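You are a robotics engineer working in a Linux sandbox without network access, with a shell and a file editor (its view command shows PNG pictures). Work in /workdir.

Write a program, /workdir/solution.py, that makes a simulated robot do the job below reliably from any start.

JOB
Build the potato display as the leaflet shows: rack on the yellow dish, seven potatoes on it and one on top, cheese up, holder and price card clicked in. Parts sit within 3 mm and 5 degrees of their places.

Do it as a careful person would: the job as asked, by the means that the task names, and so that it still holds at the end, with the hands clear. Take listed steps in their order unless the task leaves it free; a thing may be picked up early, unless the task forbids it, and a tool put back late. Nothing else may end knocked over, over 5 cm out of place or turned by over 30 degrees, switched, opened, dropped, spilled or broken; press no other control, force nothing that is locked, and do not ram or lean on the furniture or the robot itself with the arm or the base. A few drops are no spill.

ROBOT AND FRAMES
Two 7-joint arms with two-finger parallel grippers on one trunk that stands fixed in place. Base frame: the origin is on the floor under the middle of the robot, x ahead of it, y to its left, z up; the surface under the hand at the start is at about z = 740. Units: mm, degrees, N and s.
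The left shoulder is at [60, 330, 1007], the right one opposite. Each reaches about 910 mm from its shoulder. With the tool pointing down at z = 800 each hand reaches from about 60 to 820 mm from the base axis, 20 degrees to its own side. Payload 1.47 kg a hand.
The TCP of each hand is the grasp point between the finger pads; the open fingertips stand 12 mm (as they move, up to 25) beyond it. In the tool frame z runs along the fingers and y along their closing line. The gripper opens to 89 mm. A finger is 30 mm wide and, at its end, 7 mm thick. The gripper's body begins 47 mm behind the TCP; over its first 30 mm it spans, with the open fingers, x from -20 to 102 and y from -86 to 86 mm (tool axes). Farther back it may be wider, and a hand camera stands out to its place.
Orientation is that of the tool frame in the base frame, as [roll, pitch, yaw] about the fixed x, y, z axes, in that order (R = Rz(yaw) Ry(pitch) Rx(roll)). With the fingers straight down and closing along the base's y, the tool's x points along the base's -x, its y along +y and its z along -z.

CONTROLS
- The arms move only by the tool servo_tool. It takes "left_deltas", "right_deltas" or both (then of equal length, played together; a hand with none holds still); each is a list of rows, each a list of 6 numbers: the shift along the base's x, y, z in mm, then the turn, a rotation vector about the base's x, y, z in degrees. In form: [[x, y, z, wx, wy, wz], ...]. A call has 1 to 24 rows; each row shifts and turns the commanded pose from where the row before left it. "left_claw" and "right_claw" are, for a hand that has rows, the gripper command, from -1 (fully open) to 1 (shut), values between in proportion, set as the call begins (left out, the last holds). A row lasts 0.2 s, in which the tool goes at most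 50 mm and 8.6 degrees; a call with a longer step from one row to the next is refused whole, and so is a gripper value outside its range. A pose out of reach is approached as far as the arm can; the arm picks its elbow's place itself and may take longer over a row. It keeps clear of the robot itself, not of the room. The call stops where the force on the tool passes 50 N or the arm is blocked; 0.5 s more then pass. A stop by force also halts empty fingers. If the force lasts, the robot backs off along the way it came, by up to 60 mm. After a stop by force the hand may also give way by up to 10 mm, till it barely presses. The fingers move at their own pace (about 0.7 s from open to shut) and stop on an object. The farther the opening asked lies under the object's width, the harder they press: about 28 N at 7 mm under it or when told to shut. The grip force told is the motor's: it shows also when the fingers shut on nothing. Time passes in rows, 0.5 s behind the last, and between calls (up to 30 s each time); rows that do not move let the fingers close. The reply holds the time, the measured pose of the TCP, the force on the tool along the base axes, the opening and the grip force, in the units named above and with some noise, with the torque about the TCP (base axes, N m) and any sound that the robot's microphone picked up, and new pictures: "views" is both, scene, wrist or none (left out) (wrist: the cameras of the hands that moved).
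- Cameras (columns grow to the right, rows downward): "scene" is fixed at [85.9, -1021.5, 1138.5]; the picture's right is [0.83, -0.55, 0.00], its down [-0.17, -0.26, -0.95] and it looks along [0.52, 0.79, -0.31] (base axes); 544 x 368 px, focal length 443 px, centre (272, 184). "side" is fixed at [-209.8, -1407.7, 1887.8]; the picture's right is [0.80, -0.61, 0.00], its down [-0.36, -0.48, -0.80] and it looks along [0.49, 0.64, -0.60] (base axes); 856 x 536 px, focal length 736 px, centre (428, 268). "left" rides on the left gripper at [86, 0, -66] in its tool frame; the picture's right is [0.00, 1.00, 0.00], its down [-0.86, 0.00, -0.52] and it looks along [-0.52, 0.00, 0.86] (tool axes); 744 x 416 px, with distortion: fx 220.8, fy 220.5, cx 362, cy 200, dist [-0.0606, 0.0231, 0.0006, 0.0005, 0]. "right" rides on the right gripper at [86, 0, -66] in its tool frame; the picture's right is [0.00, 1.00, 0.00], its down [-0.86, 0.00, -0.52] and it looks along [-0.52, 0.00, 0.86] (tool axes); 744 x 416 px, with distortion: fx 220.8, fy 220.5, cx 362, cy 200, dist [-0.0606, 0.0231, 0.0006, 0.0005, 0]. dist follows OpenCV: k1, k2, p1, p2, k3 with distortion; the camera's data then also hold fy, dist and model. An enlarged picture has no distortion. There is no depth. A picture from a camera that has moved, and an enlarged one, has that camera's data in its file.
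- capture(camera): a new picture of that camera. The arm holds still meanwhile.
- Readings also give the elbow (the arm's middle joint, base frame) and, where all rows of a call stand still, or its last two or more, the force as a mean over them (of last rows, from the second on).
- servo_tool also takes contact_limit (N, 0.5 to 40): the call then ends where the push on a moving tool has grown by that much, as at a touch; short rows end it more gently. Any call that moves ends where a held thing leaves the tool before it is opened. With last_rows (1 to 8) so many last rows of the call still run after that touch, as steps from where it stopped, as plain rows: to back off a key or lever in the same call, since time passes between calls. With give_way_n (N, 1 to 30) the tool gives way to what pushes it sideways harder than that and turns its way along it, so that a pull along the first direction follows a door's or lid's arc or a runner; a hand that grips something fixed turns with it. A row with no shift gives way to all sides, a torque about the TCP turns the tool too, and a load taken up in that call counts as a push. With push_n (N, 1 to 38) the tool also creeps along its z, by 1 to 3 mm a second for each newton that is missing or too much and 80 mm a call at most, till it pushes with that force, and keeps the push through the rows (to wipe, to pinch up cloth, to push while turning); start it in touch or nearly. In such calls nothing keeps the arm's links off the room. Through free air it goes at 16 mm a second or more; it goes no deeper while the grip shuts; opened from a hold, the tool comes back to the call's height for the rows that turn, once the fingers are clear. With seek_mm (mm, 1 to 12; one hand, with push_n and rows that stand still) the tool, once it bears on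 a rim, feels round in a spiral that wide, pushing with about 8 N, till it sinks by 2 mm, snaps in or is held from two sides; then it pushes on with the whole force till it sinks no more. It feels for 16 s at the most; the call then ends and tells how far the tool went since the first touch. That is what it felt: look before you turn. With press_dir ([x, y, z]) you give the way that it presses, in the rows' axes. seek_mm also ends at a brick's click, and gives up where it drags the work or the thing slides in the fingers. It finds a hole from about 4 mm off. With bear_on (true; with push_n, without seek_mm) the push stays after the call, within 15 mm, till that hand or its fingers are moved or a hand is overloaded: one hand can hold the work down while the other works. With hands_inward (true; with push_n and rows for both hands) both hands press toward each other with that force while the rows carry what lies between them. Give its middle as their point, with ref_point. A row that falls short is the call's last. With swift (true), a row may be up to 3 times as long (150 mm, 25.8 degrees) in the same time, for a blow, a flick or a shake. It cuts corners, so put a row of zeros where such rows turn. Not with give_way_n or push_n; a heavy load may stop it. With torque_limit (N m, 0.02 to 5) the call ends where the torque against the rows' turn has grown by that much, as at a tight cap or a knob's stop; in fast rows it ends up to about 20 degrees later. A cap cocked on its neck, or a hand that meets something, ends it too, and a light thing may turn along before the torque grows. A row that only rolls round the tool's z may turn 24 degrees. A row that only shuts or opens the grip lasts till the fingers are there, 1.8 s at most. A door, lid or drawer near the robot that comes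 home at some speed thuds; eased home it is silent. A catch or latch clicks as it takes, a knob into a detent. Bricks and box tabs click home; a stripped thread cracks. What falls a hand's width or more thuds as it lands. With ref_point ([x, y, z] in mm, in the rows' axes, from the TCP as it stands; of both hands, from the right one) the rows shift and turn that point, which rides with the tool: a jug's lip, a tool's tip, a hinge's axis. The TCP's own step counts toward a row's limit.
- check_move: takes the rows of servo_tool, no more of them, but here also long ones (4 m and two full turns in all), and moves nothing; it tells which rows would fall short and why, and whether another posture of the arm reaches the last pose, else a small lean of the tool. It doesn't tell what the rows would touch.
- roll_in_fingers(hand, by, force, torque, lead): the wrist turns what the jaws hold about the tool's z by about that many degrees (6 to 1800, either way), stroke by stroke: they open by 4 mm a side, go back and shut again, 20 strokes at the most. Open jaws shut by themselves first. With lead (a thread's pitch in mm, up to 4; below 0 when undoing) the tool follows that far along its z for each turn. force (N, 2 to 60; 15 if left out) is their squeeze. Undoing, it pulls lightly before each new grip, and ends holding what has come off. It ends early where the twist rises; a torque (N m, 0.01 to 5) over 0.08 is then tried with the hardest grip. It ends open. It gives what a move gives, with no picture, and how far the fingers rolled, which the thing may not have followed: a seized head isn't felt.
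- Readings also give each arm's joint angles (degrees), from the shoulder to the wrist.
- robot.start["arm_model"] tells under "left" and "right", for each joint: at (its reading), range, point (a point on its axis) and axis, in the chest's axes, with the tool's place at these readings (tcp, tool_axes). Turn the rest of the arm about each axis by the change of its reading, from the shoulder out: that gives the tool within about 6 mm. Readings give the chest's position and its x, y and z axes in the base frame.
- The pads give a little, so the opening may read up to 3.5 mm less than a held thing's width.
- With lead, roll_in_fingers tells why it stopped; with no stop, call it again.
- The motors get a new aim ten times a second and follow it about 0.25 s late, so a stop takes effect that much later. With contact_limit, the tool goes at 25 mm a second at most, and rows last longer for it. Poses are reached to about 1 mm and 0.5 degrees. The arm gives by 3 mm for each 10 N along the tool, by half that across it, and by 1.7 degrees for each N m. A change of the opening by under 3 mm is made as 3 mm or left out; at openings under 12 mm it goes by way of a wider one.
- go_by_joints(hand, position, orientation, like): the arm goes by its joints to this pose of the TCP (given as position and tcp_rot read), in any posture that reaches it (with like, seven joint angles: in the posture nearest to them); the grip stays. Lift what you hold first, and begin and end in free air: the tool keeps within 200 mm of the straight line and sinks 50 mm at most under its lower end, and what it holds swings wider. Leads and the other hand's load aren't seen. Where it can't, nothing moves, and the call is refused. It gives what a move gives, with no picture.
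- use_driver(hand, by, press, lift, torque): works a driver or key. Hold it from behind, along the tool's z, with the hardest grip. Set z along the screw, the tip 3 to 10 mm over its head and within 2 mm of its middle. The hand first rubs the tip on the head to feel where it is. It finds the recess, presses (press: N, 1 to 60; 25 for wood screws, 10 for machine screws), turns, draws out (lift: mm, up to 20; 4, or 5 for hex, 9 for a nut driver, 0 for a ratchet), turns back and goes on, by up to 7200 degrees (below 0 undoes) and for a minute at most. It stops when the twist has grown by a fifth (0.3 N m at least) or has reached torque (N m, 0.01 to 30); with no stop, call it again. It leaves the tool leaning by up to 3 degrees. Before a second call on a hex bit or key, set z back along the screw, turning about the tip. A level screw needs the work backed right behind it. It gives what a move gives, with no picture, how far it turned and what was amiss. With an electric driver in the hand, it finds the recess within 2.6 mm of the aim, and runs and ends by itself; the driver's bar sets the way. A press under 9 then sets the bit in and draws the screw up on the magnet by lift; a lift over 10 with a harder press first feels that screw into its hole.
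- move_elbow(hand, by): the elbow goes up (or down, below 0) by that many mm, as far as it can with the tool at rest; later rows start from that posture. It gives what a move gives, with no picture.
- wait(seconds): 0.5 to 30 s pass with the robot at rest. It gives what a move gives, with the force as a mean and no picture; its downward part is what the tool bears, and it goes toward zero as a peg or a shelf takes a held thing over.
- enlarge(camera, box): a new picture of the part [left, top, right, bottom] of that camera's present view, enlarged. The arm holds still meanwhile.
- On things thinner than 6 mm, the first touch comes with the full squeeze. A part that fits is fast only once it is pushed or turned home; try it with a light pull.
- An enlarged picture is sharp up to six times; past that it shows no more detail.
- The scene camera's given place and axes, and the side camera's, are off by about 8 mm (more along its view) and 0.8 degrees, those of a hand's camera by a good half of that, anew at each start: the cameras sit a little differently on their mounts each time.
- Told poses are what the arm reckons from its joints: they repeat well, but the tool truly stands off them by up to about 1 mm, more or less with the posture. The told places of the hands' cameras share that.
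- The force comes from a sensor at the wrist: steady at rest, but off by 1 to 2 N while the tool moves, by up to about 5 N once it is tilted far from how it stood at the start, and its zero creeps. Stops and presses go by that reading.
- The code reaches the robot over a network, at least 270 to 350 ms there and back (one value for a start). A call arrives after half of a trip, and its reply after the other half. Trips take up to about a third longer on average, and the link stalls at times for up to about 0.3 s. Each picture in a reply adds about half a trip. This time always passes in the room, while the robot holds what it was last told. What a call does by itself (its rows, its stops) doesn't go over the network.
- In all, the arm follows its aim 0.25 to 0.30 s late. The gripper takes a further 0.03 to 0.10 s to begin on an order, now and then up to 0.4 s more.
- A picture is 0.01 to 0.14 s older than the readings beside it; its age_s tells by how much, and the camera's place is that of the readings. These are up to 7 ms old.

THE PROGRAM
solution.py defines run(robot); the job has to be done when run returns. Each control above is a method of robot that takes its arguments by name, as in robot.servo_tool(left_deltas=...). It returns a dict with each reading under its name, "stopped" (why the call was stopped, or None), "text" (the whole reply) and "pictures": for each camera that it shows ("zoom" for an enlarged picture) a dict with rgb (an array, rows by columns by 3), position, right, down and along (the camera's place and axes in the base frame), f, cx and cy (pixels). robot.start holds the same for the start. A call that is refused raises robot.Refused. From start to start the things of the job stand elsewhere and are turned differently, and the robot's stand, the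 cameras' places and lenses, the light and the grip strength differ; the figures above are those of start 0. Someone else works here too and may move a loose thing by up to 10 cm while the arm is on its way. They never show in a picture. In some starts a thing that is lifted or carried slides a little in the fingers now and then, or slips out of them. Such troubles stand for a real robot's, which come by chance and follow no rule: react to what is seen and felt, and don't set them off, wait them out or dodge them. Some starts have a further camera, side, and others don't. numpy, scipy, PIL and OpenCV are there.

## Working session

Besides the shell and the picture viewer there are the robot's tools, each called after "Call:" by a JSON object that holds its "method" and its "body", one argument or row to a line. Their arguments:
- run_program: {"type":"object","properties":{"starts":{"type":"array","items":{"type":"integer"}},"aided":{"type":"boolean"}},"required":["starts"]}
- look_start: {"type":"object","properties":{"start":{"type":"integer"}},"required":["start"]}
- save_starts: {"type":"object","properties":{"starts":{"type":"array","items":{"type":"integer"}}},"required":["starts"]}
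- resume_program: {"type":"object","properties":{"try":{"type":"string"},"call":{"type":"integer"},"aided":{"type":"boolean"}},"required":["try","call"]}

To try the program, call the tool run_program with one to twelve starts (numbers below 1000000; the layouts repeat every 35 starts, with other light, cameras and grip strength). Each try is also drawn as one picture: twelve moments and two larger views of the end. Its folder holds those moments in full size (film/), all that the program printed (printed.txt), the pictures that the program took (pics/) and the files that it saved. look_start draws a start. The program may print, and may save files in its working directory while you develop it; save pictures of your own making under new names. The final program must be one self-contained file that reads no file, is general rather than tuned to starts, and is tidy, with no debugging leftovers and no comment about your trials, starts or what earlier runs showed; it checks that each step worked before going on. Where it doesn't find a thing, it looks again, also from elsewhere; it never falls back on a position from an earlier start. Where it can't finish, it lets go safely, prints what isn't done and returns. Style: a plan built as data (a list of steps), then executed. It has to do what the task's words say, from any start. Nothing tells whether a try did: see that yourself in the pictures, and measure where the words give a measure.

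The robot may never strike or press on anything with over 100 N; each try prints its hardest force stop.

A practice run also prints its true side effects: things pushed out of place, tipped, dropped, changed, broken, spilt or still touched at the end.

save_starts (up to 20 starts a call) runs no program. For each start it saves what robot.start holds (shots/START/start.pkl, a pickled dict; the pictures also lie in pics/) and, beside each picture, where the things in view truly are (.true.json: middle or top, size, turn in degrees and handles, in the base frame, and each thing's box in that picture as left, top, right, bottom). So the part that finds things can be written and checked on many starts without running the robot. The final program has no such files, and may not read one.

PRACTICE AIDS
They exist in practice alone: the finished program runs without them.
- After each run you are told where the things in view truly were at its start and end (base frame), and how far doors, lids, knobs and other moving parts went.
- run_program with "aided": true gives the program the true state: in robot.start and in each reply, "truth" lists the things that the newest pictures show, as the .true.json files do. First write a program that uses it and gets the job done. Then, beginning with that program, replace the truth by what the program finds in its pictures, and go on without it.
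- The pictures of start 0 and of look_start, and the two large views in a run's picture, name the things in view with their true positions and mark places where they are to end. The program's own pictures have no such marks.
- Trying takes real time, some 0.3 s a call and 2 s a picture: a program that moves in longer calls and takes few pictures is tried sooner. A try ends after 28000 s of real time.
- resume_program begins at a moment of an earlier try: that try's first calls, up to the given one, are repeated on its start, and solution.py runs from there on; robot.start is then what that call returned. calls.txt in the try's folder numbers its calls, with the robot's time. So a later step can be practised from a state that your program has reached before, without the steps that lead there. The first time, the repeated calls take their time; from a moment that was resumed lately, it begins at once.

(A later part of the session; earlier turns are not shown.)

Call:
{"method": "run_program", "body": {
  "starts": [55,141,143,145,147,149,151,153,125,126,127,128],
  "aided": true
}}

```text
start 55: the program ran to its end; ended at 1315 s after 871 calls; force stops 0; side effects: none; picture: runs/055_start55/film.png
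truly, at the start (base frame, mm): square yellow dish middle [615.0, -128.0, 776.0], turned -92.0 degrees; potato rack middle [579.0, -424.0, 765.0], turned 5.0 degrees; cheese potato middle [508.0, 99.0, 764.0], turned -174.0 degrees; cheese potato middle [503.0, 184.0, 764.0], turned 179.0 degrees; cheese potato middle [496.0, 267.0, 764.0], turned 4.0 degrees; cheese potato middle [606.0, 104.0, 764.0], turned -177.0 degrees; cheese potato middle [599.0, 187.0, 764.0], turned -1.0 degrees; cheese potato middle [596.0, 276.0, 764.0], turned -172.0 degrees; cheese potato middle [702.0, 107.0, 764.0], turned 7.0 degrees; cheese potato middle [699.0, 196.0, 764.0], turned -179.0 degrees; card holder middle [900.0, -260.0, 811.0], turned -112.0 degrees; cheese potato price card middle [857.0, -366.0, 781.0], turned -112.0 degrees; dark baking tray middle [600.0, 189.0, 746.0], turned -87.0 degrees
truly, at the end (base frame, mm): square yellow dish middle [615.0, -128.0, 776.0], turned -92.0 degrees; potato rack middle [615.0, -127.0, 820.0], turned -91.0 degrees; cheese potato middle [682.0, -177.0, 835.0], turned -91.0 degrees; cheese potato middle [684.0, -80.0, 835.0], turned -92.0 degrees; cheese potato middle [614.0, -126.0, 874.0], turned -91.0 degrees; cheese potato middle [611.0, -203.0, 835.0], turned -91.0 degrees; cheese potato middle [614.0, -127.0, 835.0], turned -91.0 degrees; cheese potato middle [541.0, -172.0, 835.0], turned -92.0 degrees; cheese potato middle [615.0, -50.0, 835.0], turned -91.0 degrees; cheese potato middle [544.0, -77.0, 835.0], turned -91.0 degrees; card holder middle [723.0, -130.0, 881.0], turned -91.0 degrees; cheese potato price card middle [723.0, -130.0, 969.0], turned -91.0 degrees; uncapped kale pouch middle [557.0, 450.0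, 806.0], turned -87.0 degrees; uncapped carrot pouch middle [557.0, 570.0, 806.0], turned -93.0 degrees; uncapped kale pouch middle [627.0, 450.0, 806.0], turned -92.0 degrees; uncapped carrot pouch middle [627.0, 570.0, 806.0], turned -88.0 degrees
truly, parts that move: pizza box inner wall turns from 90 (shut) to 0 (open) degrees: 0 at the start, 0 to 0 on the way, 0 at the end; pizza box wall top turns from 90 (shut) to 0 (open) degrees: -0 at the start, -0 to -0 on the way, -0 at the end; pizza box front wall turns from 90 (shut) to 0 (open) degrees: -0 at the start, -0 to -0 on the way, -0 at the end
right potato on the rack: the potato is not where it was
price card clicked in: the card is not to be seen
price card clicked in: the left hand has met something
price card clicked in: the left hand has met something
price card clicked in: the left hand has met something
price card clicked in: the left hand has met something
price card clicked in: the left hand has met something
Not done: price card clicked in

start 141: the program ran to its end; ended at 1476 s after 894 calls; force stops 0; side effects: none; picture: runs/055_start141/film.png
truly, at the start (base frame, mm): square yellow dish middle [597.0, -164.0, 776.0], turned -87.0 degrees; potato rack middle [484.0, -495.0, 765.0], turned 53.0 degrees; cheese potato middle [528.0, 66.0, 764.0], turned -176.0 degrees; cheese potato middle [528.0, 152.0, 764.0], turned 177.0 degrees; cheese potato middle [525.0, 235.0, 764.0], turned 2.0 degrees; cheese potato middle [626.0, 67.0, 764.0], turned -179.0 degrees; cheese potato middle [623.0, 150.0, 764.0], turned -3.0 degrees; cheese potato middle [625.0, 239.0, 764.0], turned -174.0 degrees; cheese potato middle [723.0, 65.0, 764.0], turned 5.0 degrees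; cheese potato middle [724.0, 154.0, 764.0], turned 179.0 degrees; card holder middle [818.0, -361.0, 811.0], turned -66.0 degrees; cheese potato price card middle [866.0, -465.0, 781.0], turned -66.0 degrees; uncapped kale pouch middle [557.0, 400.0, 806.0], turned -87.0 degrees; dark baking tray middle [625.0, 152.0, 746.0], turned -89.0 degrees; uncapped kale pouch middle [627.0, 400.0, 806.0], turned -92.0 degrees; uncapped kale pouch middle [697.0, 400.0, 806.0], turned -89.0 degrees
truly, at the end (base frame, mm): square yellow dish middle [597.0, -164.0, 776.0], turned -87.0 degrees; potato rack middle [596.0, -163.0, 820.0], turned -87.0 degrees; cheese potato middle [666.0, -208.0, 835.0], turned -88.0 degrees; cheese potato middle [662.0, -111.0, 835.0], turned -87.0 degrees; cheese potato middle [594.0, -162.0, 835.0], turned -87.0 degrees; cheese potato middle [598.0, -239.0, 835.0], turned -87.0 degrees; cheese potato middle [590.0, -86.0, 835.0], turned -88.0 degrees; cheese potato middle [527.0, -214.0, 835.0], turned -87.0 degrees; cheese potato middle [594.0, -162.0, 874.0], turned -87.0 degrees; cheese potato middle [522.0, -117.0, 835.0], turned -87.0 degrees; card holder middle [704.0, -158.0, 881.0], turned -87.0 degrees; cheese potato price card middle [704.0, -159.0, 969.0], turned -87.0 degrees; uncapped kale pouch middle [557.0, 400.0, 806.0], turned -87.0 degrees; uncapped carrot pouch middle [557.0, 520.0, 806.0], turned -93.0 degrees; uncapped kale pouch middle [627.0, 400.0, 806.0], turned -92.0 degrees; uncapped carrot pouch middle [627.0, 520.0, 806.0], turned -88.0 degrees
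front right potato on the rack: the right hand was stopped
The potato display is built.

start 143: the program ran to its end; ended at 1107 s after 762 calls; force stops 0; side effects: none; picture: runs/055_start143/film.png
truly, at the start (base frame, mm): square yellow dish middle [627.0, -176.0, 776.0], turned -91.0 degrees; potato rack middle [606.0, -517.0, 765.0], turned -112.0 degrees; cheese potato middle [484.0, 57.0, 764.0], turned -177.0 degrees; cheese potato middle [484.0, 143.0, 764.0], turned 176.0 degrees; cheese potato middle [481.0, 225.0, 764.0], turned 1.0 degrees; cheese potato middle [582.0, 57.0, 764.0], turned -180.0 degrees; cheese potato middle [579.0, 140.0, 764.0], turned -4.0 degrees; cheese potato middle [581.0, 229.0, 764.0], turned -175.0 degrees; cheese potato middle [678.0, 54.0, 764.0], turned 4.0 degrees; cheese potato middle [679.0, 143.0, 764.0], turned 178.0 degrees; card holder middle [873.0, -411.0, 811.0], turned -104.0 degrees; cheese potato price card middle [847.0, -523.0, 781.0], turned -104.0 degrees; dark baking tray middle [580.0, 141.0, 746.0], turned -90.0 degrees; uncapped kale pouch middle [607.0, 400.0, 806.0], turned -87.0 degrees; uncapped kale pouch middle [677.0, 400.0, 806.0], turned -92.0 degrees
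truly, at the end (base frame, mm): square yellow dish middle [627.0, -176.0, 776.0], turned -91.0 degrees; potato rack middle [627.0, -176.0, 820.0], turned -90.0 degrees; cheese potato middle [695.0, -223.0, 835.0], turned -90.0 degrees; cheese potato middle [695.0, -127.0, 835.0], turned -91.0 degrees; cheese potato middle [625.0, -175.0, 835.0], turned -90.0 degrees; cheese potato middle [624.0, -252.0, 835.0], turned -91.0 degrees; cheese potato middle [626.0, -98.0, 835.0], turned -91.0 degrees; cheese potato middle [556.0, -127.0, 835.0], turned -90.0 degrees; cheese potato middle [555.0, -223.0, 835.0], turned -91.0 degrees; cheese potato middle [625.0, -175.0, 874.0], turned -90.0 degrees; card holder middle [735.0, -177.0, 881.0], turned -90.0 degrees; cheese potato price card middle [735.0, -176.0, 969.0], turned -90.0 degrees; uncapped kale pouch middle [607.0, 400.0, 806.0], turned -87.0 degrees; uncapped carrot pouch middle [607.0, 520.0, 806.0], turned -93.0 degrees; uncapped kale pouch middle [677.0, 400.0, 806.0], turned -92.0 degrees; uncapped carrot pouch middle [677.0, 520.0, 806.0], turned -88.0 degrees
truly, parts that move: pizza box inner wall turns from 90 (shut) to 0 (open) degrees: 0 at the start, 0 to 0 on the way, 0 at the end; pizza box wall top turns from 90 (shut) to 0 (open) degrees: -0 at the start, -0 to -0 on the way, -0 at the end; pizza box front wall turns from 90 (shut) to 0 (open) degrees: -0 at the start, -0 to -0 on the way, -0 at the end; pizza box left front ear turns from 90 (shut) to 0 (open) degrees: -0 at the start, -0 to -0 on the way, -0 at the end
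potato on top: the potato is not where it was
The potato display is built.

start 145: the program ran to its end; ended at 1306 s after 876 calls; force stops 0; side effects: none; picture: runs/055_start145/film.png
truly, at the start (base frame, mm): square yellow dish middle [607.0, -158.0, 776.0], turned -85.0 degrees; potato rack middle [537.0, -483.0, 765.0], turned 26.0 degrees; cheese potato middle [449.0, 87.0, 764.0], turned 177.0 degrees; cheese potato middle [457.0, 172.0, 764.0], turned 170.0 degrees; cheese potato middle [463.0, 255.0, 764.0], turned -5.0 degrees; cheese potato middle [546.0, 77.0, 764.0], turned 174.0 degrees; cheese potato middle [552.0, 160.0, 764.0], turned -10.0 degrees; cheese potato middle [563.0, 248.0, 764.0], turned 179.0 degrees; cheese potato middle [641.0, 64.0, 764.0], turned -2.0 degrees; cheese potato middle [652.0, 153.0, 764.0], turned 172.0 degrees; card holder middle [802.0, -420.0, 811.0], turned -65.0 degrees; cheese potato price card middle [850.0, -524.0, 781.0], turned -65.0 degrees; dark baking tray middle [553.0, 161.0, 746.0], turned -96.0 degrees; uncapped kale pouch middle [557.0, 400.0, 806.0], turned -87.0 degrees; uncapped kale pouch middle [627.0, 400.0, 806.0], turned -92.0 degrees; uncapped kale pouch middle [697.0, 400.0, 806.0], turned -89.0 degrees
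truly, at the end (base frame, mm): square yellow dish middle [607.0, -158.0, 776.0], turned -85.0 degrees; potato rack middle [607.0, -158.0, 820.0], turned -85.0 degrees; cheese potato middle [679.0, -199.0, 835.0], turned -85.0 degrees; cheese potato middle [612.0, -234.0, 835.0], turned -85.0 degrees; cheese potato middle [540.0, -212.0, 835.0], turned -85.0 degrees; cheese potato middle [672.0, -103.0, 835.0], turned -85.0 degrees; cheese potato middle [605.0, -158.0, 835.0], turned -86.0 degrees; cheese potato middle [606.0, -157.0, 874.0], turned -86.0 degrees; cheese potato middle [599.0, -81.0, 835.0], turned -85.0 degrees; cheese potato middle [532.0, -115.0, 835.0], turned -85.0 degrees; card holder middle [715.0, -149.0, 881.0], turned -85.0 degrees; cheese potato price card middle [715.0, -148.0, 969.0], turned -84.0 degrees; uncapped kale pouch middle [557.0, 400.0, 806.0], turned -87.0 degrees; uncapped carrot pouch middle [557.0, 520.0, 806.0], turned -93.0 degrees; uncapped kale pouch middle [627.0, 400.0, 806.0], turned -92.0 degrees; uncapped carrot pouch middle [627.0, 520.0, 806.0], turned -88.0 degrees
truly, parts that move: pizza box left front ear turns from 90 (shut) to 0 (open) degrees: -0 at the start, -0 to -0 on the way, -0 at the end; pizza box inner wall turns from 90 (shut) to 0 (open) degrees: 0 at the start, 0 to 0 on the way, 0 at the end
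price card clicked in: the card is not to be seen
price card clicked in: the left hand cannot get to where it should
price card clicked in: the left hand cannot get to where it should
price card clicked in: the left hand cannot get to where it should
price card clicked in: the left hand cannot get to where it should
price card clicked in: the left hand cannot get to where it should
Not done: price card clicked in

start 147: the program ran to its end; ended at 1185 s after 782 calls; force stops 0; side effects: none; picture: runs/055_start147/film.png
truly, at the start (base frame, mm): square yellow dish middle [626.0, -149.0, 776.0], turned -88.0 degrees; potato rack middle [486.0, -444.0, 765.0], turned -175.0 degrees; cheese potato middle [518.0, 94.0, 764.0], turned -176.0 degrees; cheese potato middle [517.0, 180.0, 764.0], turned 177.0 degrees; cheese potato middle [513.0, 263.0, 764.0], turned 2.0 degrees; cheese potato middle [616.0, 97.0, 764.0], turned -179.0 degrees; cheese potato middle [612.0, 179.0, 764.0], turned -3.0 degrees; cheese potato middle [612.0, 269.0, 764.0], turned -174.0 degrees; cheese potato middle [712.0, 95.0, 764.0], turned 5.0 degrees; cheese potato middle [712.0, 185.0, 764.0], turned 179.0 degrees; card holder middle [901.0, -319.0, 811.0], turned -123.0 degrees; cheese potato price card middle [840.0, -416.0, 781.0], turned -123.0 degrees; dark baking tray middle [613.0, 181.0, 746.0], turned -89.0 degrees; uncapped kale pouch middle [557.0, 450.0, 806.0], turned -87.0 degrees; uncapped kale pouch middle [627.0, 450.0, 806.0], turned -92.0 degrees
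truly, at the end (base frame, mm): square yellow dish middle [626.0, -149.0, 776.0], turned -88.0 degrees; potato rack middle [627.0, -148.0, 820.0], turned -89.0 degrees; cheese potato middle [697.0, -193.0, 835.0], turned -89.0 degrees; cheese potato middle [694.0, -97.0, 835.0], turned -89.0 degrees; cheese potato middle [626.0, -148.0, 835.0], turned -89.0 degrees; cheese potato middle [627.0, -224.0, 835.0], turned -88.0 degrees; cheese potato middle [623.0, -70.0, 835.0], turned -89.0 degrees; cheese potato middle [553.0, -100.0, 835.0], turned -89.0 degrees; cheese potato middle [557.0, -198.0, 835.0], turned -89.0 degrees; cheese potato middle [626.0, -146.0, 874.0], turned -89.0 degrees; card holder middle [735.0, -145.0, 881.0], turned -88.0 degrees; cheese potato price card middle [735.0, -144.0, 969.0], turned -88.0 degrees; uncapped kale pouch middle [557.0, 450.0, 806.0], turned -87.0 degrees; uncapped carrot pouch middle [557.0, 570.0, 806.0], turned -93.0 degrees; uncapped kale pouch middle [627.0, 450.0, 806.0], turned -92.0 degrees; uncapped carrot pouch middle [627.0, 570.0, 806.0], turned -88.0 degrees
truly, parts that move: pizza box inner wall turns from 90 (shut) to 0 (open) degrees: 0 at the start, 0 to 0 on the way, 0 at the end; pizza box wall top turns from 90 (shut) to 0 (open) degrees: -0 at the start, -0 to -0 on the way, -0 at the end; pizza box right front ear turns from 90 (shut) to 0 (open) degrees: -0 at the start, -0 to -0 on the way, -0 at the end
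The potato display is built.

start 149: the program ran to its end; ended at 1192 s after 771 calls; force stops 0; side effects: none; picture: runs/055_start149/film.png
truly, at the start (base frame, mm): square yellow dish middle [635.0, -116.0, 776.0], turned -91.0 degrees; potato rack middle [498.0, -452.0, 765.0], turned -87.0 degrees; cheese potato middle [522.0, 113.0, 764.0], turned -173.0 degrees; cheese potato middle [516.0, 198.0, 764.0], turned -180.0 degrees; cheese potato middle [508.0, 281.0, 764.0], turned 5.0 degrees; cheese potato middle [620.0, 119.0, 764.0], turned -176.0 degrees; cheese potato middle [612.0, 202.0, 764.0], turned 0.0 degrees; cheese potato middle [608.0, 291.0, 764.0], turned -171.0 degrees; cheese potato middle [716.0, 123.0, 764.0], turned 8.0 degrees; cheese potato middle [712.0, 212.0, 764.0], turned -178.0 degrees; card holder middle [745.0, -421.0, 811.0], turned -69.0 degrees; cheese potato price card middle [788.0, -528.0, 781.0], turned -69.0 degrees; uncapped kale pouch middle [557.0, 450.0, 806.0], turned -87.0 degrees; dark baking tray middle [613.0, 204.0, 746.0], turned -86.0 degrees; uncapped kale pouch middle [627.0, 450.0, 806.0], turned -92.0 degrees
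truly, at the end (base frame, mm): square yellow dish middle [635.0, -116.0, 776.0], turned -91.0 degrees; potato rack middle [636.0, -116.0, 820.0], turned -91.0 degrees; cheese potato middle [703.0, -165.0, 835.0], turned -91.0 degrees; cheese potato middle [705.0, -68.0, 835.0], turned -91.0 degrees; cheese potato middle [635.0, -115.0, 835.0], turned -91.0 degrees; cheese potato middle [633.0, -193.0, 835.0], turned -91.0 degrees; cheese potato middle [636.0, -38.0, 835.0], turned -91.0 degrees; cheese potato middle [565.0, -65.0, 835.0], turned -91.0 degrees; cheese potato middle [564.0, -163.0, 835.0], turned -91.0 degrees; cheese potato middle [634.0, -115.0, 874.0], turned -91.0 degrees; card holder middle [744.0, -118.0, 881.0], turned -90.0 degrees; cheese potato price card middle [745.0, -118.0, 969.0], turned -90.0 degrees; uncapped kale pouch middle [557.0, 450.0, 806.0], turned -87.0 degrees; uncapped carrot pouch middle [557.0, 570.0, 806.0], turned -93.0 degrees; uncapped kale pouch middle [627.0, 450.0, 806.0], turned -92.0 degrees; uncapped carrot pouch middle [627.0, 570.0, 806.0], turned -88.0 degrees
truly, parts that move: pizza box inner wall turns from 90 (shut) to 0 (open) degrees: 0 at the start, 0 to 0 on the way, 0 at the end; pizza box wall top turns from 90 (shut) to 0 (open) degrees: -0 at the start, -0 to -0 on the way, -0 at the end; pizza box front wall turns from 90 (shut) to 0 (open) degrees: -0 at the start, -0 to -0 on the way, -0 at the end; pizza box left front ear turns from 90 (shut) to 0 (open) degrees: -0 at the start, -0 to -0 on the way, -0 at the end
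The potato display is built.

start 151: the program ran to its end; ended at 1285 s after 839 calls; force stops 0; side effects: none; picture: runs/055_start151/film.png
truly, at the start (base frame, mm): square yellow dish middle [579.0, -115.0, 776.0], turned -85.0 degrees; potato rack middle [507.0, -452.0, 765.0], turned -57.0 degrees; cheese potato middle [507.0, 119.0, 764.0], turned -176.0 degrees; cheese potato middle [506.0, 205.0, 764.0], turned 177.0 degrees; cheese potato middle [503.0, 288.0, 764.0], turned 2.0 degrees; cheese potato middle [605.0, 120.0, 764.0], turned -179.0 degrees; cheese potato middle [602.0, 203.0, 764.0], turned -3.0 degrees; cheese potato middle [603.0, 292.0, 764.0], turned -174.0 degrees; cheese potato middle [701.0, 118.0, 764.0], turned 5.0 degrees; cheese potato middle [702.0, 207.0, 764.0], turned 179.0 degrees; card holder middle [823.0, -383.0, 811.0], turned -63.0 degrees; cheese potato price card middle [876.0, -485.0, 781.0], turned -63.0 degrees; dark baking tray middle [603.0, 205.0, 746.0], turned -89.0 degrees; uncapped kale pouch middle [557.0, 450.0, 806.0], turned -87.0 degrees; uncapped kale pouch middle [627.0, 450.0, 806.0], turned -92.0 degrees
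truly, at the end (base frame, mm): square yellow dish middle [579.0, -115.0, 776.0], turned -85.0 degrees; potato rack middle [580.0, -114.0, 820.0], turned -85.0 degrees; cheese potato middle [651.0, -155.0, 835.0], turned -85.0 degrees; cheese potato middle [643.0, -59.0, 835.0], turned -85.0 degrees; cheese potato middle [571.0, -37.0, 835.0], turned -85.0 degrees; cheese potato middle [585.0, -189.0, 835.0], turned -85.0 degrees; cheese potato middle [578.0, -113.0, 835.0], turned -85.0 degrees; cheese potato middle [505.0, -71.0, 835.0], turned -85.0 degrees; cheese potato middle [512.0, -167.0, 835.0], turned -85.0 degrees; cheese potato middle [578.0, -112.0, 874.0], turned -85.0 degrees; card holder middle [688.0, -104.0, 881.0], turned -85.0 degrees; cheese potato price card middle [689.0, -102.0, 969.0], turned -84.0 degrees; uncapped kale pouch middle [557.0, 450.0, 806.0], turned -87.0 degrees; uncapped carrot pouch middle [557.0, 570.0, 806.0], turned -93.0 degrees; uncapped kale pouch middle [627.0, 450.0, 806.0], turned -92.0 degrees; uncapped carrot pouch middle [627.0, 570.0, 806.0], turned -88.0 degrees
truly, parts that move: pizza box inner wall turns from 90 (shut) to 0 (open) degrees: 0 at the start, 0 to 0 on the way, 0 at the end; pizza box left front ear turns from 90 (shut) to 0 (open) degrees: -0 at the start, -0 to -0 on the way, -0 at the end
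The potato display is built.

start 153: the program ran to its end; ended at 1300 s after 860 calls; force stops 0; side effects: none; picture: runs/055_start153/film.png
truly, at the start (base frame, mm): square yellow dish middle [631.0, -143.0, 776.0], turned 88.0 degrees; potato rack middle [519.0, -437.0, 765.0], turned -3.0 degrees; cheese potato middle [516.0, 73.0, 764.0], turned -174.0 degrees; cheese potato middle [512.0, 159.0, 764.0], turned 179.0 degrees; cheese potato middle [506.0, 242.0, 764.0], turned 4.0 degrees; cheese potato middle [614.0, 78.0, 764.0], turned -177.0 degrees; cheese potato middle [608.0, 160.0, 764.0], turned -1.0 degrees; cheese potato middle [606.0, 250.0, 764.0], turned -172.0 degrees; cheese potato middle [710.0, 79.0, 764.0], turned 7.0 degrees; cheese potato middle [708.0, 168.0, 764.0], turned -179.0 degrees; card holder middle [796.0, -363.0, 811.0], turned -95.0 degrees; cheese potato price card middle [788.0, -478.0, 781.0], turned -95.0 degrees; dark baking tray middle [609.0, 162.0, 746.0], turned -87.0 degrees; uncapped kale pouch middle [557.0, 400.0, 806.0], turned -87.0 degrees; uncapped kale pouch middle [627.0, 400.0, 806.0], turned -92.0 degrees
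truly, at the end (base frame, mm): square yellow dish middle [631.0, -143.0, 776.0], turned 88.0 degrees; potato rack middle [631.0, -143.0, 820.0], turned -92.0 degrees; cheese potato middle [698.0, -192.0, 835.0], turned -92.0 degrees; cheese potato middle [700.0, -96.0, 835.0], turned -92.0 degrees; cheese potato middle [561.0, -91.0, 835.0], turned -92.0 degrees; cheese potato middle [626.0, -219.0, 835.0], turned -92.0 degrees; cheese potato middle [630.0, -141.0, 874.0], turned -92.0 degrees; cheese potato middle [558.0, -187.0, 835.0], turned -92.0 degrees; cheese potato middle [630.0, -142.0, 835.0], turned -92.0 degrees; cheese potato middle [632.0, -64.0, 835.0], turned -92.0 degrees; card holder middle [739.0, -146.0, 881.0], turned -92.0 degrees; cheese potato price card middle [738.0, -145.0, 969.0], turned -92.0 degrees; uncapped kale pouch middle [557.0, 400.0, 806.0], turned -87.0 degrees; uncapped carrot pouch middle [557.0, 520.0, 806.0], turned -93.0 degrees; uncapped kale pouch middle [627.0, 400.0, 806.0], turned -92.0 degrees; uncapped carrot pouch middle [627.0, 520.0, 806.0], turned -88.0 degrees
truly, parts that move: pizza box inner wall turns from 90 (shut) to 0 (open) degrees: 0 at the start, 0 to 0 on the way, 0 at the end
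middle potato on the rack: the potato is not where it was
front left potato on the rack: the left hand was stopped
The potato display is built.

start 125: the program ran to its end; ended at 1149 s after 737 calls; force stops 0; side effects: none; picture: runs/055_start125/film.png
truly, at the start (base frame, mm): square yellow dish middle [615.0, -127.0, 776.0], turned -92.0 degrees; potato rack middle [579.0, -424.0, 765.0], turned 5.0 degrees; cheese potato middle [508.0, 99.0, 764.0], turned -174.0 degrees; cheese potato middle [503.0, 185.0, 764.0], turned 179.0 degrees; cheese potato middle [496.0, 267.0, 764.0], turned 4.0 degrees; cheese potato middle [606.0, 105.0, 764.0], turned -177.0 degrees; cheese potato middle [599.0, 187.0, 764.0], turned -1.0 degrees; cheese potato middle [596.0, 276.0, 764.0], turned -172.0 degrees; cheese potato middle [702.0, 107.0, 764.0], turned 7.0 degrees; cheese potato middle [699.0, 196.0, 764.0], turned -179.0 degrees; card holder middle [900.0, -259.0, 811.0], turned -112.0 degrees; cheese potato price card middle [857.0, -366.0, 781.0], turned -112.0 degrees; uncapped kale pouch middle [557.0, 450.0, 806.0], turned -87.0 degrees; dark baking tray middle [600.0, 189.0, 746.0], turned -87.0 degrees; uncapped kale pouch middle [627.0, 450.0, 806.0], turned -92.0 degrees; uncapped kale pouch middle [697.0, 450.0, 806.0], turned -89.0 degrees
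truly, at the end (base frame, mm): square yellow dish middle [615.0, -127.0, 776.0], turned -92.0 degrees; potato rack middle [615.0, -128.0, 820.0], turned -92.0 degrees; cheese potato middle [682.0, -177.0, 835.0], turned -91.0 degrees; cheese potato middle [684.0, -81.0, 835.0], turned -92.0 degrees; cheese potato middle [614.0, -127.0, 835.0], turned -92.0 degrees; cheese potato middle [611.0, -204.0, 835.0], turned -92.0 degrees; cheese potato middle [615.0, -51.0, 835.0], turned -91.0 degrees; cheese potato middle [545.0, -77.0, 835.0], turned -91.0 degrees; cheese potato middle [542.0, -174.0, 835.0], turned -92.0 degrees; cheese potato middle [614.0, -127.0, 874.0], turned -91.0 degrees; card holder middle [723.0, -131.0, 881.0], turned -91.0 degrees; cheese potato price card middle [723.0, -131.0, 969.0], turned -92.0 degrees; uncapped kale pouch middle [557.0, 450.0, 806.0], turned -87.0 degrees; uncapped kale pouch middle [627.0, 450.0, 806.0], turned -92.0 degrees; uncapped carrot pouch middle [557.0, 570.0, 806.0], turned -93.0 degrees; uncapped carrot pouch middle [627.0, 570.0, 806.0], turned -88.0 degrees
truly, parts that move: pizza box inner wall turns from 90 (shut) to 0 (open) degrees: 0 at the start, 0 to 0 on the way, 0 at the end; pizza box wall top turns from 90 (shut) to 0 (open) degrees: -0 at the start, -0 to -0 on the way, -0 at the end; pizza box front wall turns from 90 (shut) to 0 (open) degrees: -0 at the start, -0 to -0 on the way, -0 at the end
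The potato display is built.

start 126: the program ran to its end; ended at 974 s after 656 calls; force stops 0; side effects: none; picture: runs/055_start126/film.png
truly, at the start (base frame, mm): square yellow dish middle [617.0, -270.0, 776.0], turned -90.0 degrees; potato rack middle [481.0, -569.0, 765.0], turned 16.0 degrees; cheese potato middle [468.0, -59.0, 764.0], turned -172.0 degrees; cheese potato middle [461.0, 27.0, 764.0], turned -179.0 degrees; cheese potato middle [451.0, 109.0, 764.0], turned 6.0 degrees; cheese potato middle [566.0, -50.0, 764.0], turned -175.0 degrees; cheese potato middle [556.0, 32.0, 764.0], turned 1.0 degrees; cheese potato middle [551.0, 121.0, 764.0], turned -170.0 degrees; cheese potato middle [662.0, -45.0, 764.0], turned 9.0 degrees; cheese potato middle [656.0, 44.0, 764.0], turned -177.0 degrees; card holder middle [838.0, -422.0, 811.0], turned -61.0 degrees; cheese potato price card middle [895.0, -522.0, 781.0], turned -61.0 degrees; uncapped kale pouch middle [557.0, 300.0, 806.0], turned -87.0 degrees; dark baking tray middle [557.0, 34.0, 746.0], turned -85.0 degrees; uncapped kale pouch middle [627.0, 300.0, 806.0], turned -92.0 degrees; uncapped kale pouch middle [697.0, 300.0, 806.0], turned -89.0 degrees
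truly, at the end (base frame, mm): square yellow dish middle [617.0, -270.0, 776.0], turned -90.0 degrees; potato rack middle [617.0, -271.0, 820.0], turned -90.0 degrees; cheese potato middle [686.0, -318.0, 835.0], turned -90.0 degrees; cheese potato middle [686.0, -221.0, 835.0], turned -90.0 degrees; cheese potato middle [616.0, -270.0, 835.0], turned -90.0 degrees; cheese potato middle [616.0, -347.0, 835.0], turned -90.0 degrees; cheese potato middle [616.0, -193.0, 835.0], turned -90.0 degrees; cheese potato middle [546.0, -223.0, 835.0], turned -90.0 degrees; cheese potato middle [546.0, -319.0, 835.0], turned -90.0 degrees; cheese potato middle [616.0, -270.0, 874.0], turned -90.0 degrees; card holder middle [725.0, -271.0, 881.0], turned -90.0 degrees; cheese potato price card middle [725.0, -270.0, 969.0], turned -89.0 degrees; uncapped carrot pouch middle [557.0, 420.0, 806.0], turned -93.0 degrees; uncapped kale pouch middle [557.0, 300.0, 806.0], turned -87.0 degrees; uncapped carrot pouch middle [627.0, 420.0, 806.0], turned -88.0 degrees; uncapped kale pouch middle [627.0, 300.0, 806.0], turned -92.0 degrees
truly, parts that move: pizza box inner wall turns from 90 (shut) to 0 (open) degrees: 0 at the start, 0 to 0 on the way, 0 at the end; pizza box wall top turns from 90 (shut) to 0 (open) degrees: -0 at the start, -0 to -0 on the way, -0 at the end; pizza box left front ear turns from 90 (shut) to 0 (open) degrees: -0 at the start, -0 to -0 on the way, -0 at the end
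The potato display is built.

start 127: the program ran to its end; ended at 1146 s after 751 calls; force stops 0; side effects: none; picture: runs/055_start127/film.png
truly, at the start (base frame, mm): square yellow dish middle [615.0, -180.0, 776.0], turned 6.0 degrees; potato rack middle [583.0, -516.0, 765.0], turned -109.0 degrees; cheese potato middle [524.0, 65.0, 764.0], turned -173.0 degrees; cheese potato middle [518.0, 150.0, 764.0], turned 180.0 degrees; cheese potato middle [511.0, 233.0, 764.0], turned 5.0 degrees; cheese potato middle [622.0, 71.0, 764.0], turned -176.0 degrees; cheese potato middle [614.0, 154.0, 764.0], turned 0.0 degrees; cheese potato middle [610.0, 243.0, 764.0], turned -171.0 degrees; cheese potato middle [718.0, 75.0, 764.0], turned 8.0 degrees; cheese potato middle [714.0, 164.0, 764.0], turned -178.0 degrees; card holder middle [812.0, -412.0, 811.0], turned -103.0 degrees; cheese potato price card middle [787.0, -525.0, 781.0], turned -103.0 degrees; uncapped kale pouch middle [557.0, 400.0, 806.0], turned -87.0 degrees; dark baking tray middle [615.0, 155.0, 746.0], turned -86.0 degrees; uncapped kale pouch middle [627.0, 400.0, 806.0], turned -92.0 degrees
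truly, at the end (base frame, mm): square yellow dish middle [615.0, -180.0, 776.0], turned 6.0 degrees; potato rack middle [615.0, -179.0, 820.0], turned -84.0 degrees; cheese potato middle [689.0, -219.0, 835.0], turned -84.0 degrees; cheese potato middle [678.0, -122.0, 835.0], turned -84.0 degrees; cheese potato middle [614.0, -178.0, 835.0], turned -83.0 degrees; cheese potato middle [623.0, -255.0, 835.0], turned -84.0 degrees; cheese potato middle [605.0, -102.0, 835.0], turned -84.0 degrees; cheese potato middle [538.0, -139.0, 835.0], turned -83.0 degrees; cheese potato middle [549.0, -234.0, 835.0], turned -84.0 degrees; cheese potato middle [614.0, -178.0, 874.0], turned -84.0 degrees; card holder middle [722.0, -166.0, 881.0], turned -84.0 degrees; cheese potato price card middle [722.0, -164.0, 969.0], turned -84.0 degrees; uncapped kale pouch middle [557.0, 400.0, 806.0], turned -87.0 degrees; uncapped carrot pouch middle [557.0, 520.0, 806.0], turned -93.0 degrees; uncapped kale pouch middle [627.0, 400.0, 806.0], turned -92.0 degrees; uncapped carrot pouch middle [627.0, 520.0, 806.0], turned -88.0 degrees
truly, parts that move: pizza box inner wall turns from 90 (shut) to 0 (open) degrees: 0 at the start, 0 to 0 on the way, 0 at the end; pizza box wall top turns from 90 (shut) to 0 (open) degrees: -0 at the start, -0 to -0 on the way, -0 at the end; pizza box left front ear turns from 90 (shut) to 0 (open) degrees: -0 at the start, -0 to -0 on the way, -0 at the end; pizza box front wall turns from 90 (shut) to 0 (open) degrees: -0 at the start, -0 to -0 on the way, -0 at the end
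The potato display is built.

start 128: the program ran to its end; ended at 1272 s after 824 calls; force stops 0; side effects: none; picture: runs/055_start128/film.png
truly, at the start (base frame, mm): square yellow dish middle [481.0, -173.0, 776.0], turned -91.0 degrees; potato rack middle [681.0, -500.0, 765.0], turned -2.0 degrees; cheese potato middle [488.0, 118.0, 764.0], turned 177.0 degrees; cheese potato middle [496.0, 203.0, 764.0], turned 170.0 degrees; cheese potato middle [502.0, 286.0, 764.0], turned -5.0 degrees; cheese potato middle [585.0, 108.0, 764.0], turned 174.0 degrees; cheese potato middle [591.0, 191.0, 764.0], turned -10.0 degrees; cheese potato middle [602.0, 280.0, 764.0], turned 179.0 degrees; cheese potato middle [680.0, 96.0, 764.0], turned -2.0 degrees; cheese potato middle [691.0, 184.0, 764.0], turned 172.0 degrees; card holder middle [874.0, -282.0, 811.0], turned -96.0 degrees; cheese potato price card middle [863.0, -397.0, 781.0], turned -96.0 degrees; dark baking tray middle [592.0, 192.0, 746.0], turned -96.0 degrees; uncapped kale pouch middle [607.0, 450.0, 806.0], turned -87.0 degrees
truly, at the end (base frame, mm): square yellow dish middle [481.0, -173.0, 776.0], turned -92.0 degrees; potato rack middle [481.0, -173.0, 820.0], turned -91.0 degrees; cheese potato middle [549.0, -222.0, 835.0], turned -91.0 degrees; cheese potato middle [480.0, -173.0, 835.0], turned -91.0 degrees; cheese potato middle [481.0, -95.0, 835.0], turned -91.0 degrees; cheese potato middle [551.0, -125.0, 835.0], turned -91.0 degrees; cheese potato middle [478.0, -249.0, 835.0], turned -91.0 degrees; cheese potato middle [410.0, -123.0, 835.0], turned -91.0 degrees; cheese potato middle [410.0, -219.0, 835.0], turned -91.0 degrees; cheese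 potato middle [481.0, -172.0, 874.0], turned -91.0 degrees; card holder middle [590.0, -174.0, 881.0], turned -91.0 degrees; cheese potato price card middle [591.0, -172.0, 969.0], turned -91.0 degrees; uncapped kale pouch middle [607.0, 450.0, 806.0], turned -87.0 degrees; uncapped carrot pouch middle [607.0, 570.0, 806.0], turned -93.0 degrees; uncapped kale pouch middle [677.0, 450.0, 806.0], turned -92.0 degrees; uncapped carrot pouch middle [677.0, 570.0, 806.0], turned -88.0 degrees
truly, parts that move: pizza box inner wall turns from 90 (shut) to 0 (open) degrees: 0 at the start, 0 to 0 on the way, 0 at the end; pizza box left front ear turns from 90 (shut) to 0 (open) degrees: -0 at the start, -0 to -0 on the way, -0 at the end; pizza box wall top turns from 90 (shut) to 0 (open) degrees: -0 at the start, -0 to -0 on the way, -0 at the end; pizza box front wall turns from 90 (shut) to 0 (open) degrees: -0 at the start, -0 to -0 on the way, -0 at the end
right camera calibrated: the potato was not seen from enough sides
The potato display is built.
```

```bash
cd /workdir; for s in 55 145; do echo "=== $s"; sed -n '/DONE holder clicked/,$p' runs/055_start$s/log.txt | cut -c1-260 | head -42; done
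```

```text
=== 55
DONE holder clicked in #702 1073s
ACT price card clicked in #702 1073s R [4, 17, 20, 95, -16, 52, 30] [190, -304, 1274]
    127_findblock_rz see_block (812.2 -298.9 768.0 yaw -114.4 tilt 0.0) 0.93 T(811 -298 754 yaw -114 tilt 0)
    127_findblock_rz see_outline (788.4 -350.9 746.0 yaw -114.1 tilt 0.0) 1.00 
    128_takecard_rw see_outline (813.3 -297.8 768.0 yaw -113.7 tilt 0.0) 0.62 
    129_lineupcard_lz see_outline (722.8 -129.1 815.1 yaw -91.3 tilt 0.2) 0.60 
    129_lineupcard_lz see_outline (722.1 -128.7 964.6 yaw -91.0 tilt 0.5) 1.00 
    in hand card [-0.2, -0.0, 0.1, 0.0, -0.0, -0.0]
    130_lineupcard_lz see_outline (722.8 -129.1 815.1 yaw -91.3 tilt 0.1) 0.61 
    130_lineupcard_lz see_outline (723.2 -129.2 960.9 yaw -91.1 tilt 0.5) 1.00 
    in hand card [0.1, -0.0, 0.1, 0.0, -0.1, 0.0]
    131_lineupcard_lz see_outline (722.8 -129.2 815.1 yaw -91.3 tilt 0.2) 0.61 
    131_lineupcard_lz see_outline (723.0 -128.6 961.4 yaw -91.6 tilt 0.2) 1.00 
    in hand card [0.1, 0.0, 0.0, -0.0, 0.1, 0.0]
    ! #751 clickin 1144s r [723.5, -130.3, 1008.3] [-0.7, -0.5, 9.6] 2.0 [-24, 48, 44, 68, 25, 66, -91] heard: snap
    132_cardsits_lz see_outline (722.8 -128.9 813.8 yaw -91.3 tilt 0.0) 0.71 
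    132_cardsits_lz see_outline (722.8 -128.6 935.0 yaw -91.3 tilt 0.3) 1.00 
    OFF cardsits [-0.2, 0.0, 2.3, 0.0, -0.2, -0.0] True
ACT price card clicked in #756 1151s R [-28, 46, 44, 65, 25, 74, -92] [286, -410, 1183]
    133_findblock_rz see_block (812.6 -299.3 768.0 yaw -114.0 tilt 0.0) 0.93 T(812 -298 754 yaw -114 tilt 0)
    133_findblock_rz see_outline None 0.37 
    133_findblock_rz see_outline None 0.69 
    138_findfallen_rz see_lying_card None 0.12 T(723 -130 969 yaw -91 tilt 0)
    139_findfallen_rz see_lying_card None -1.00 T(723 -130 969 yaw -91 tilt 0)
  TROUBLE #780 ['x', 'setcard'] the card is not to be seen
    ! #789 cardsits 1204s l [520.6, 114.1, 1061.8] [6.6, 30.4, -0.4] 86.8 [31, 3, -4, 98, -4, 76, -101] left hand out of reach, approached as far as the arm can: row 20 (row 20: the arm would meet the other arm; short by 12.0 mm and 5.0 degrees)
    ! #790 cardsits 1205s l [520.8, 114.3, 1061.9] [5.4, 30.7, -0.2] 86.8 [31, 3, -4, 98, -4, 76, -102] left hand out of reach, approached as far as the arm can: row 1 (row 1: the arm would meet the other arm; short by 17.0 mm and 7.0 degrees)
  TROUBLE #790 ['x', 'cardsits'] the left hand has met something
    ! #799 cardsits 1216s l [520.8, 114.3, 1061.9] [5.4, 30.6, -0.3] 86.8 [31, 3, -4, 98, -4, 76, -102] left hand out of reach, approached as far as the arm can: row 1 (row 1: the arm would meet the other arm; short by 17.0 mm and 7.0 degrees)
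  TROUBLE #799 ['x', 'cardsits'] the left hand has met something
    ! #808 cardsits 1226s l [520.8, 114.3, 1061.9] [5.5, 30.6, -0.2] 86.8 [31, 3, -4, 98, -4, 76, -102] left hand out of reach, approached as far as the arm can: row 1 (row 1: the arm would meet the other arm; short by 17.0 mm and 7.0 degrees)
  TROUBLE #808 ['x', 'cardsits'] the left hand has met something
    ! #817 cardsits 1237s l [520.8, 114.3, 1061.9] [5.5, 30.5, -0.3] 86.8 [31, 3, -4, 98, -4, 76, -102] left hand out of reach, approached as far as the arm can: row 1 (row 1: the arm would meet the other arm; short by 17.0 mm and 7.0 degrees)
  TROUBLE #817 ['x', 'cardsits'] the left hand has met something
    ! #826 cardsits 1247s l [520.8, 114.3, 1061.9] [5.4, 30.6, -0.1] 86.8 [31, 3, -4, 98, -4, 76, -102] left hand out of reach, approached as far as the arm can: row 1 (row 1: the arm would meet the other arm; short by 17.0 mm and 7.0 degrees)
  TROUBLE #826 ['x', 'cardsits'] the left hand has met something
    140_findblock_rz see_block (812.4 -299.3 768.0 yaw -114.0 tilt 0.0) 0.92 T(812 -298 754 yaw -114 tilt 0)
ACT block back in its place #852 1281s R [-19, 5, 29, 110, -12, 36, 17] [137, -330, 1294]
    141_findblock_rz see_block (881.3 -322.9 768.0 yaw -106.4 tilt 0.0) 0.91 T(880 -322 754 yaw -107 tilt 0)
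DONE block back in its place #862 1303s
DONE dish back in its place #862 1303s
ACT hands clear #862 1303s R [-23, 18, 32, 95, -20, 40, 17] [195, -357, 1271]
=== 145
DONE holder clicked in #683 1031s
ACT price card clicked in #683 1031s R [-24, 19, 50, 97, -28, 54, 35] [194, -346, 1273]
    124_findblock_rz see_block (703.7 -481.4 768.0 yaw -106.8 tilt 0.0) 0.92 T(702 -482 754 yaw -107 tilt 0)
    124_findblock_rz see_outline (686.4 -536.1 746.0 yaw -106.8 tilt 0.0) 0.97 
    125_takecard_rw see_outline (703.9 -481.1 768.0 yaw -106.4 tilt 0.0) 0.80 
    126_lineupcard_lz see_outline (716.4 -148.6 815.7 yaw -84.6 tilt 0.4) 0.78 
    126_lineupcard_lz see_outline (716.8 -148.4 965.1 yaw -84.6 tilt 0.3) 1.00 
    in hand card [0.7, -0.0, -0.0, 0.0, 0.3, -0.0]
    127_lineupcard_lz see_outline (716.4 -148.7 815.8 yaw -84.6 tilt 0.4) 0.82 
    127_lineupcard_lz see_outline (716.2 -147.6 961.6 yaw -84.6 tilt 0.5) 1.00 
    in hand card [0.1, 0.0, 0.3, 0.0, -0.0, 0.0]
    ! #723 clickin 1095s r [715.6, -147.5, 1007.1] [-0.3, -0.3, 6.3] 2.0 [-10, 47, 30, 54, 14, 80, -88] heard: snap
    128_cardsits_lz see_outline (716.5 -149.2 813.9 yaw -84.6 tilt 0.1) 0.51 
    128_cardsits_lz see_outline (716.4 -148.1 935.0 yaw -84.6 tilt 0.4) 1.00 
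    OFF cardsits [-0.9, 0.0, 2.1, 0.0, -0.3, 0.0] True
ACT price card clicked in #728 1102s R [-13, 49, 29, 45, 13, 89, -89] [309, -361, 1166]
    129_findblock_rz see_block (704.1 -481.7 768.0 yaw -106.7 tilt 0.0) 0.90 T(702 -482 754 yaw -107 tilt 0)
    129_findblock_rz see_outline None 0.53 
    129_findblock_rz see_outline None 0.66 
    134_findfallen_rz see_lying_card None 0.16 T(715 -148 969 yaw -84 tilt 0)
  TROUBLE #749 ['x', 'setcard'] the card is not to be seen
    ! #758 cardsits 1152s l [495.0, 123.1, 1063.1] [0.0, 0.0, 0.1] 88.8 [25, 0, 3, 101, -5, 79, -89] left hand out of reach, approached as far as the arm can: row 17 (row 17: the arm would meet the other arm; short by 3.0 mm and 1.0 degrees)
    ! #759 cardsits 1153s l [494.9, 123.1, 1063.1] [0.1, 0.0, 0.4] 88.8 [25, 0, 3, 101, -5, 79, -89] left hand out of reach, approached as far as the arm can: row 1 (row 1: the arm would meet the other arm; short by 16.0 mm and 7.0 degrees)
    ! #762 cardsits 1156s l [494.9, 123.1, 1063.1] [-0.3, 0.2, 0.5] 88.8 [25, 0, 3, 101, -5, 79, -89] left hand out of reach, approached as far as the arm can: row 1 (row 1: the arm would meet the other arm; short by 18.0 mm and 7.0 degrees)
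    ! #765 cardsits 1160s l [494.9, 123.1, 1063.1] [-0.2, -0.1, 0.3] 88.8 [25, 0, 3, 101, -5, 79, -89] left hand out of reach, approached as far as the arm can: row 1 (row 1: the arm would meet the other arm; short by 18.0 mm and 7.0 degrees)
  TROUBLE #767 ['x', 'cardsits'] the left hand cannot get to where it should
    ! #776 cardsits 1172s l [494.9, 123.1, 1063.1] [-0.2, 0.4, 0.5] 88.8 [25, 0, 3, 101, -5, 79, -89] left hand out of reach, approached as far as the arm can: row 1 (row 1: the arm would meet the other arm; short by 18.0 mm and 7.0 degrees)
    ! #779 cardsits 1176s l [494.9, 123.1, 1063.1] [-0.4, 0.3, 0.2] 88.8 [25, 0, 3, 101, -5, 79, -89] left hand out of reach, approached as far as the arm can: row 1 (row 1: the arm would meet the other arm; short by 18.0 mm and 7.0 degrees)
    ! #782 cardsits 1179s l [494.9, 123.1, 1063.1] [-0.2, 0.2, 0.3] 88.8 [25, 0, 3, 101, -5, 79, -89] left hand out of reach, approached as far as the arm can: row 1 (row 1: the arm would meet the other arm; short by 18.0 mm and 7.0 degrees)
  TROUBLE #784 ['x', 'cardsits'] the left hand cannot get to where it should
    ! #793 cardsits 1191s l [494.9, 123.1, 1063.1] [-0.4, 0.4, 0.5] 88.8 [25, 0, 3, 101, -5, 79, -89] left hand out of reach, approached as far as the arm can: row 1 (row 1: the arm would meet the other arm; short by 18.0 mm and 7.0 degrees)
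    ! #796 cardsits 1195s l [494.9, 123.1, 1063.1] [-0.1, 0.2, 0.4] 88.8 [25, 0, 3, 101, -5, 79, -89] left hand out of reach, approached as far as the arm can: row 1 (row 1: the arm would meet the other arm; short by 18.0 mm and 7.0 degrees)
    ! #799 cardsits 1198s l [494.9, 123.1, 1063.1] [-0.2, 0.3, 0.4] 88.8 [25, 0, 3, 101, -5, 79, -89] left hand out of reach, approached as far as the arm can: row 1 (row 1: the arm would meet the other arm; short by 18.0 mm and 7.0 degrees)
  TROUBLE #801 ['x', 'cardsits'] the left hand cannot get to where it should
    ! #810 cardsits 1211s l [494.9, 123.1, 1063.1] [-0.1, 0.4, 0.3] 88.8 [25, 0, 3, 101, -5, 79, -89] left hand out of reach, approached as far as the arm can: row 1 (row 1: the arm would meet the other arm; short by 18.0 mm and 7.0 degrees)
    ! #813 cardsits 1214s l [494.9, 123.1, 1063.1] [-0.1, 0.4, 0.4] 88.8 [25, 0, 3, 101, -5, 79, -89] left hand out of reach, approached as far as the arm can: row 1 (row 1: the arm would meet the other arm; short by 18.0 mm and 7.0 degrees)
    ! #816 cardsits 1218s l [494.9, 123.1, 1063.1] [-0.2, 0.5, 0.3] 88.8 [25, 0, 3, 101, -5, 79, -89] left hand out of reach, approached as far as the arm can: row 1 (row 1: the arm would meet the other arm; short by 18.0 mm and 7.0 degrees)
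  TROUBLE #818 ['x', 'cardsits'] the left hand cannot get to where it should
    ! #827 cardsits 1230s l [494.9, 123.1, 1063.1] [-0.3, 0.3, 0.3] 88.8 [25, 0, 3, 101, -5, 79, -89] left hand out of reach, approached as far as the arm can: row 1 (row 1: the arm would meet the other arm; short by 18.0 mm and 7.0 degrees)
    ! #830 cardsits 1234s l [494.9, 123.1, 1063.1] [-0.2, 0.5, 0.5] 88.8 [25, 0, 3, 101, -5, 79, -89] left hand out of reach, approached as far as the arm can: row 1 (row 1: the arm would meet the other arm; short by 18.0 mm and 7.0 degrees)
    ! #833 cardsits 1237s l [494.9, 123.1, 1063.1] [-0.2, 0.3, 0.3] 88.8 [25, 0, 3, 101, -5, 79, -89] left hand out of reach, approached as far as the arm can: row 1 (row 1: the arm would meet the other arm; short by 18.0 mm and 7.0 degrees)
  TROUBLE #835 ['x', 'cardsits'] the left hand cannot get to where it should
```

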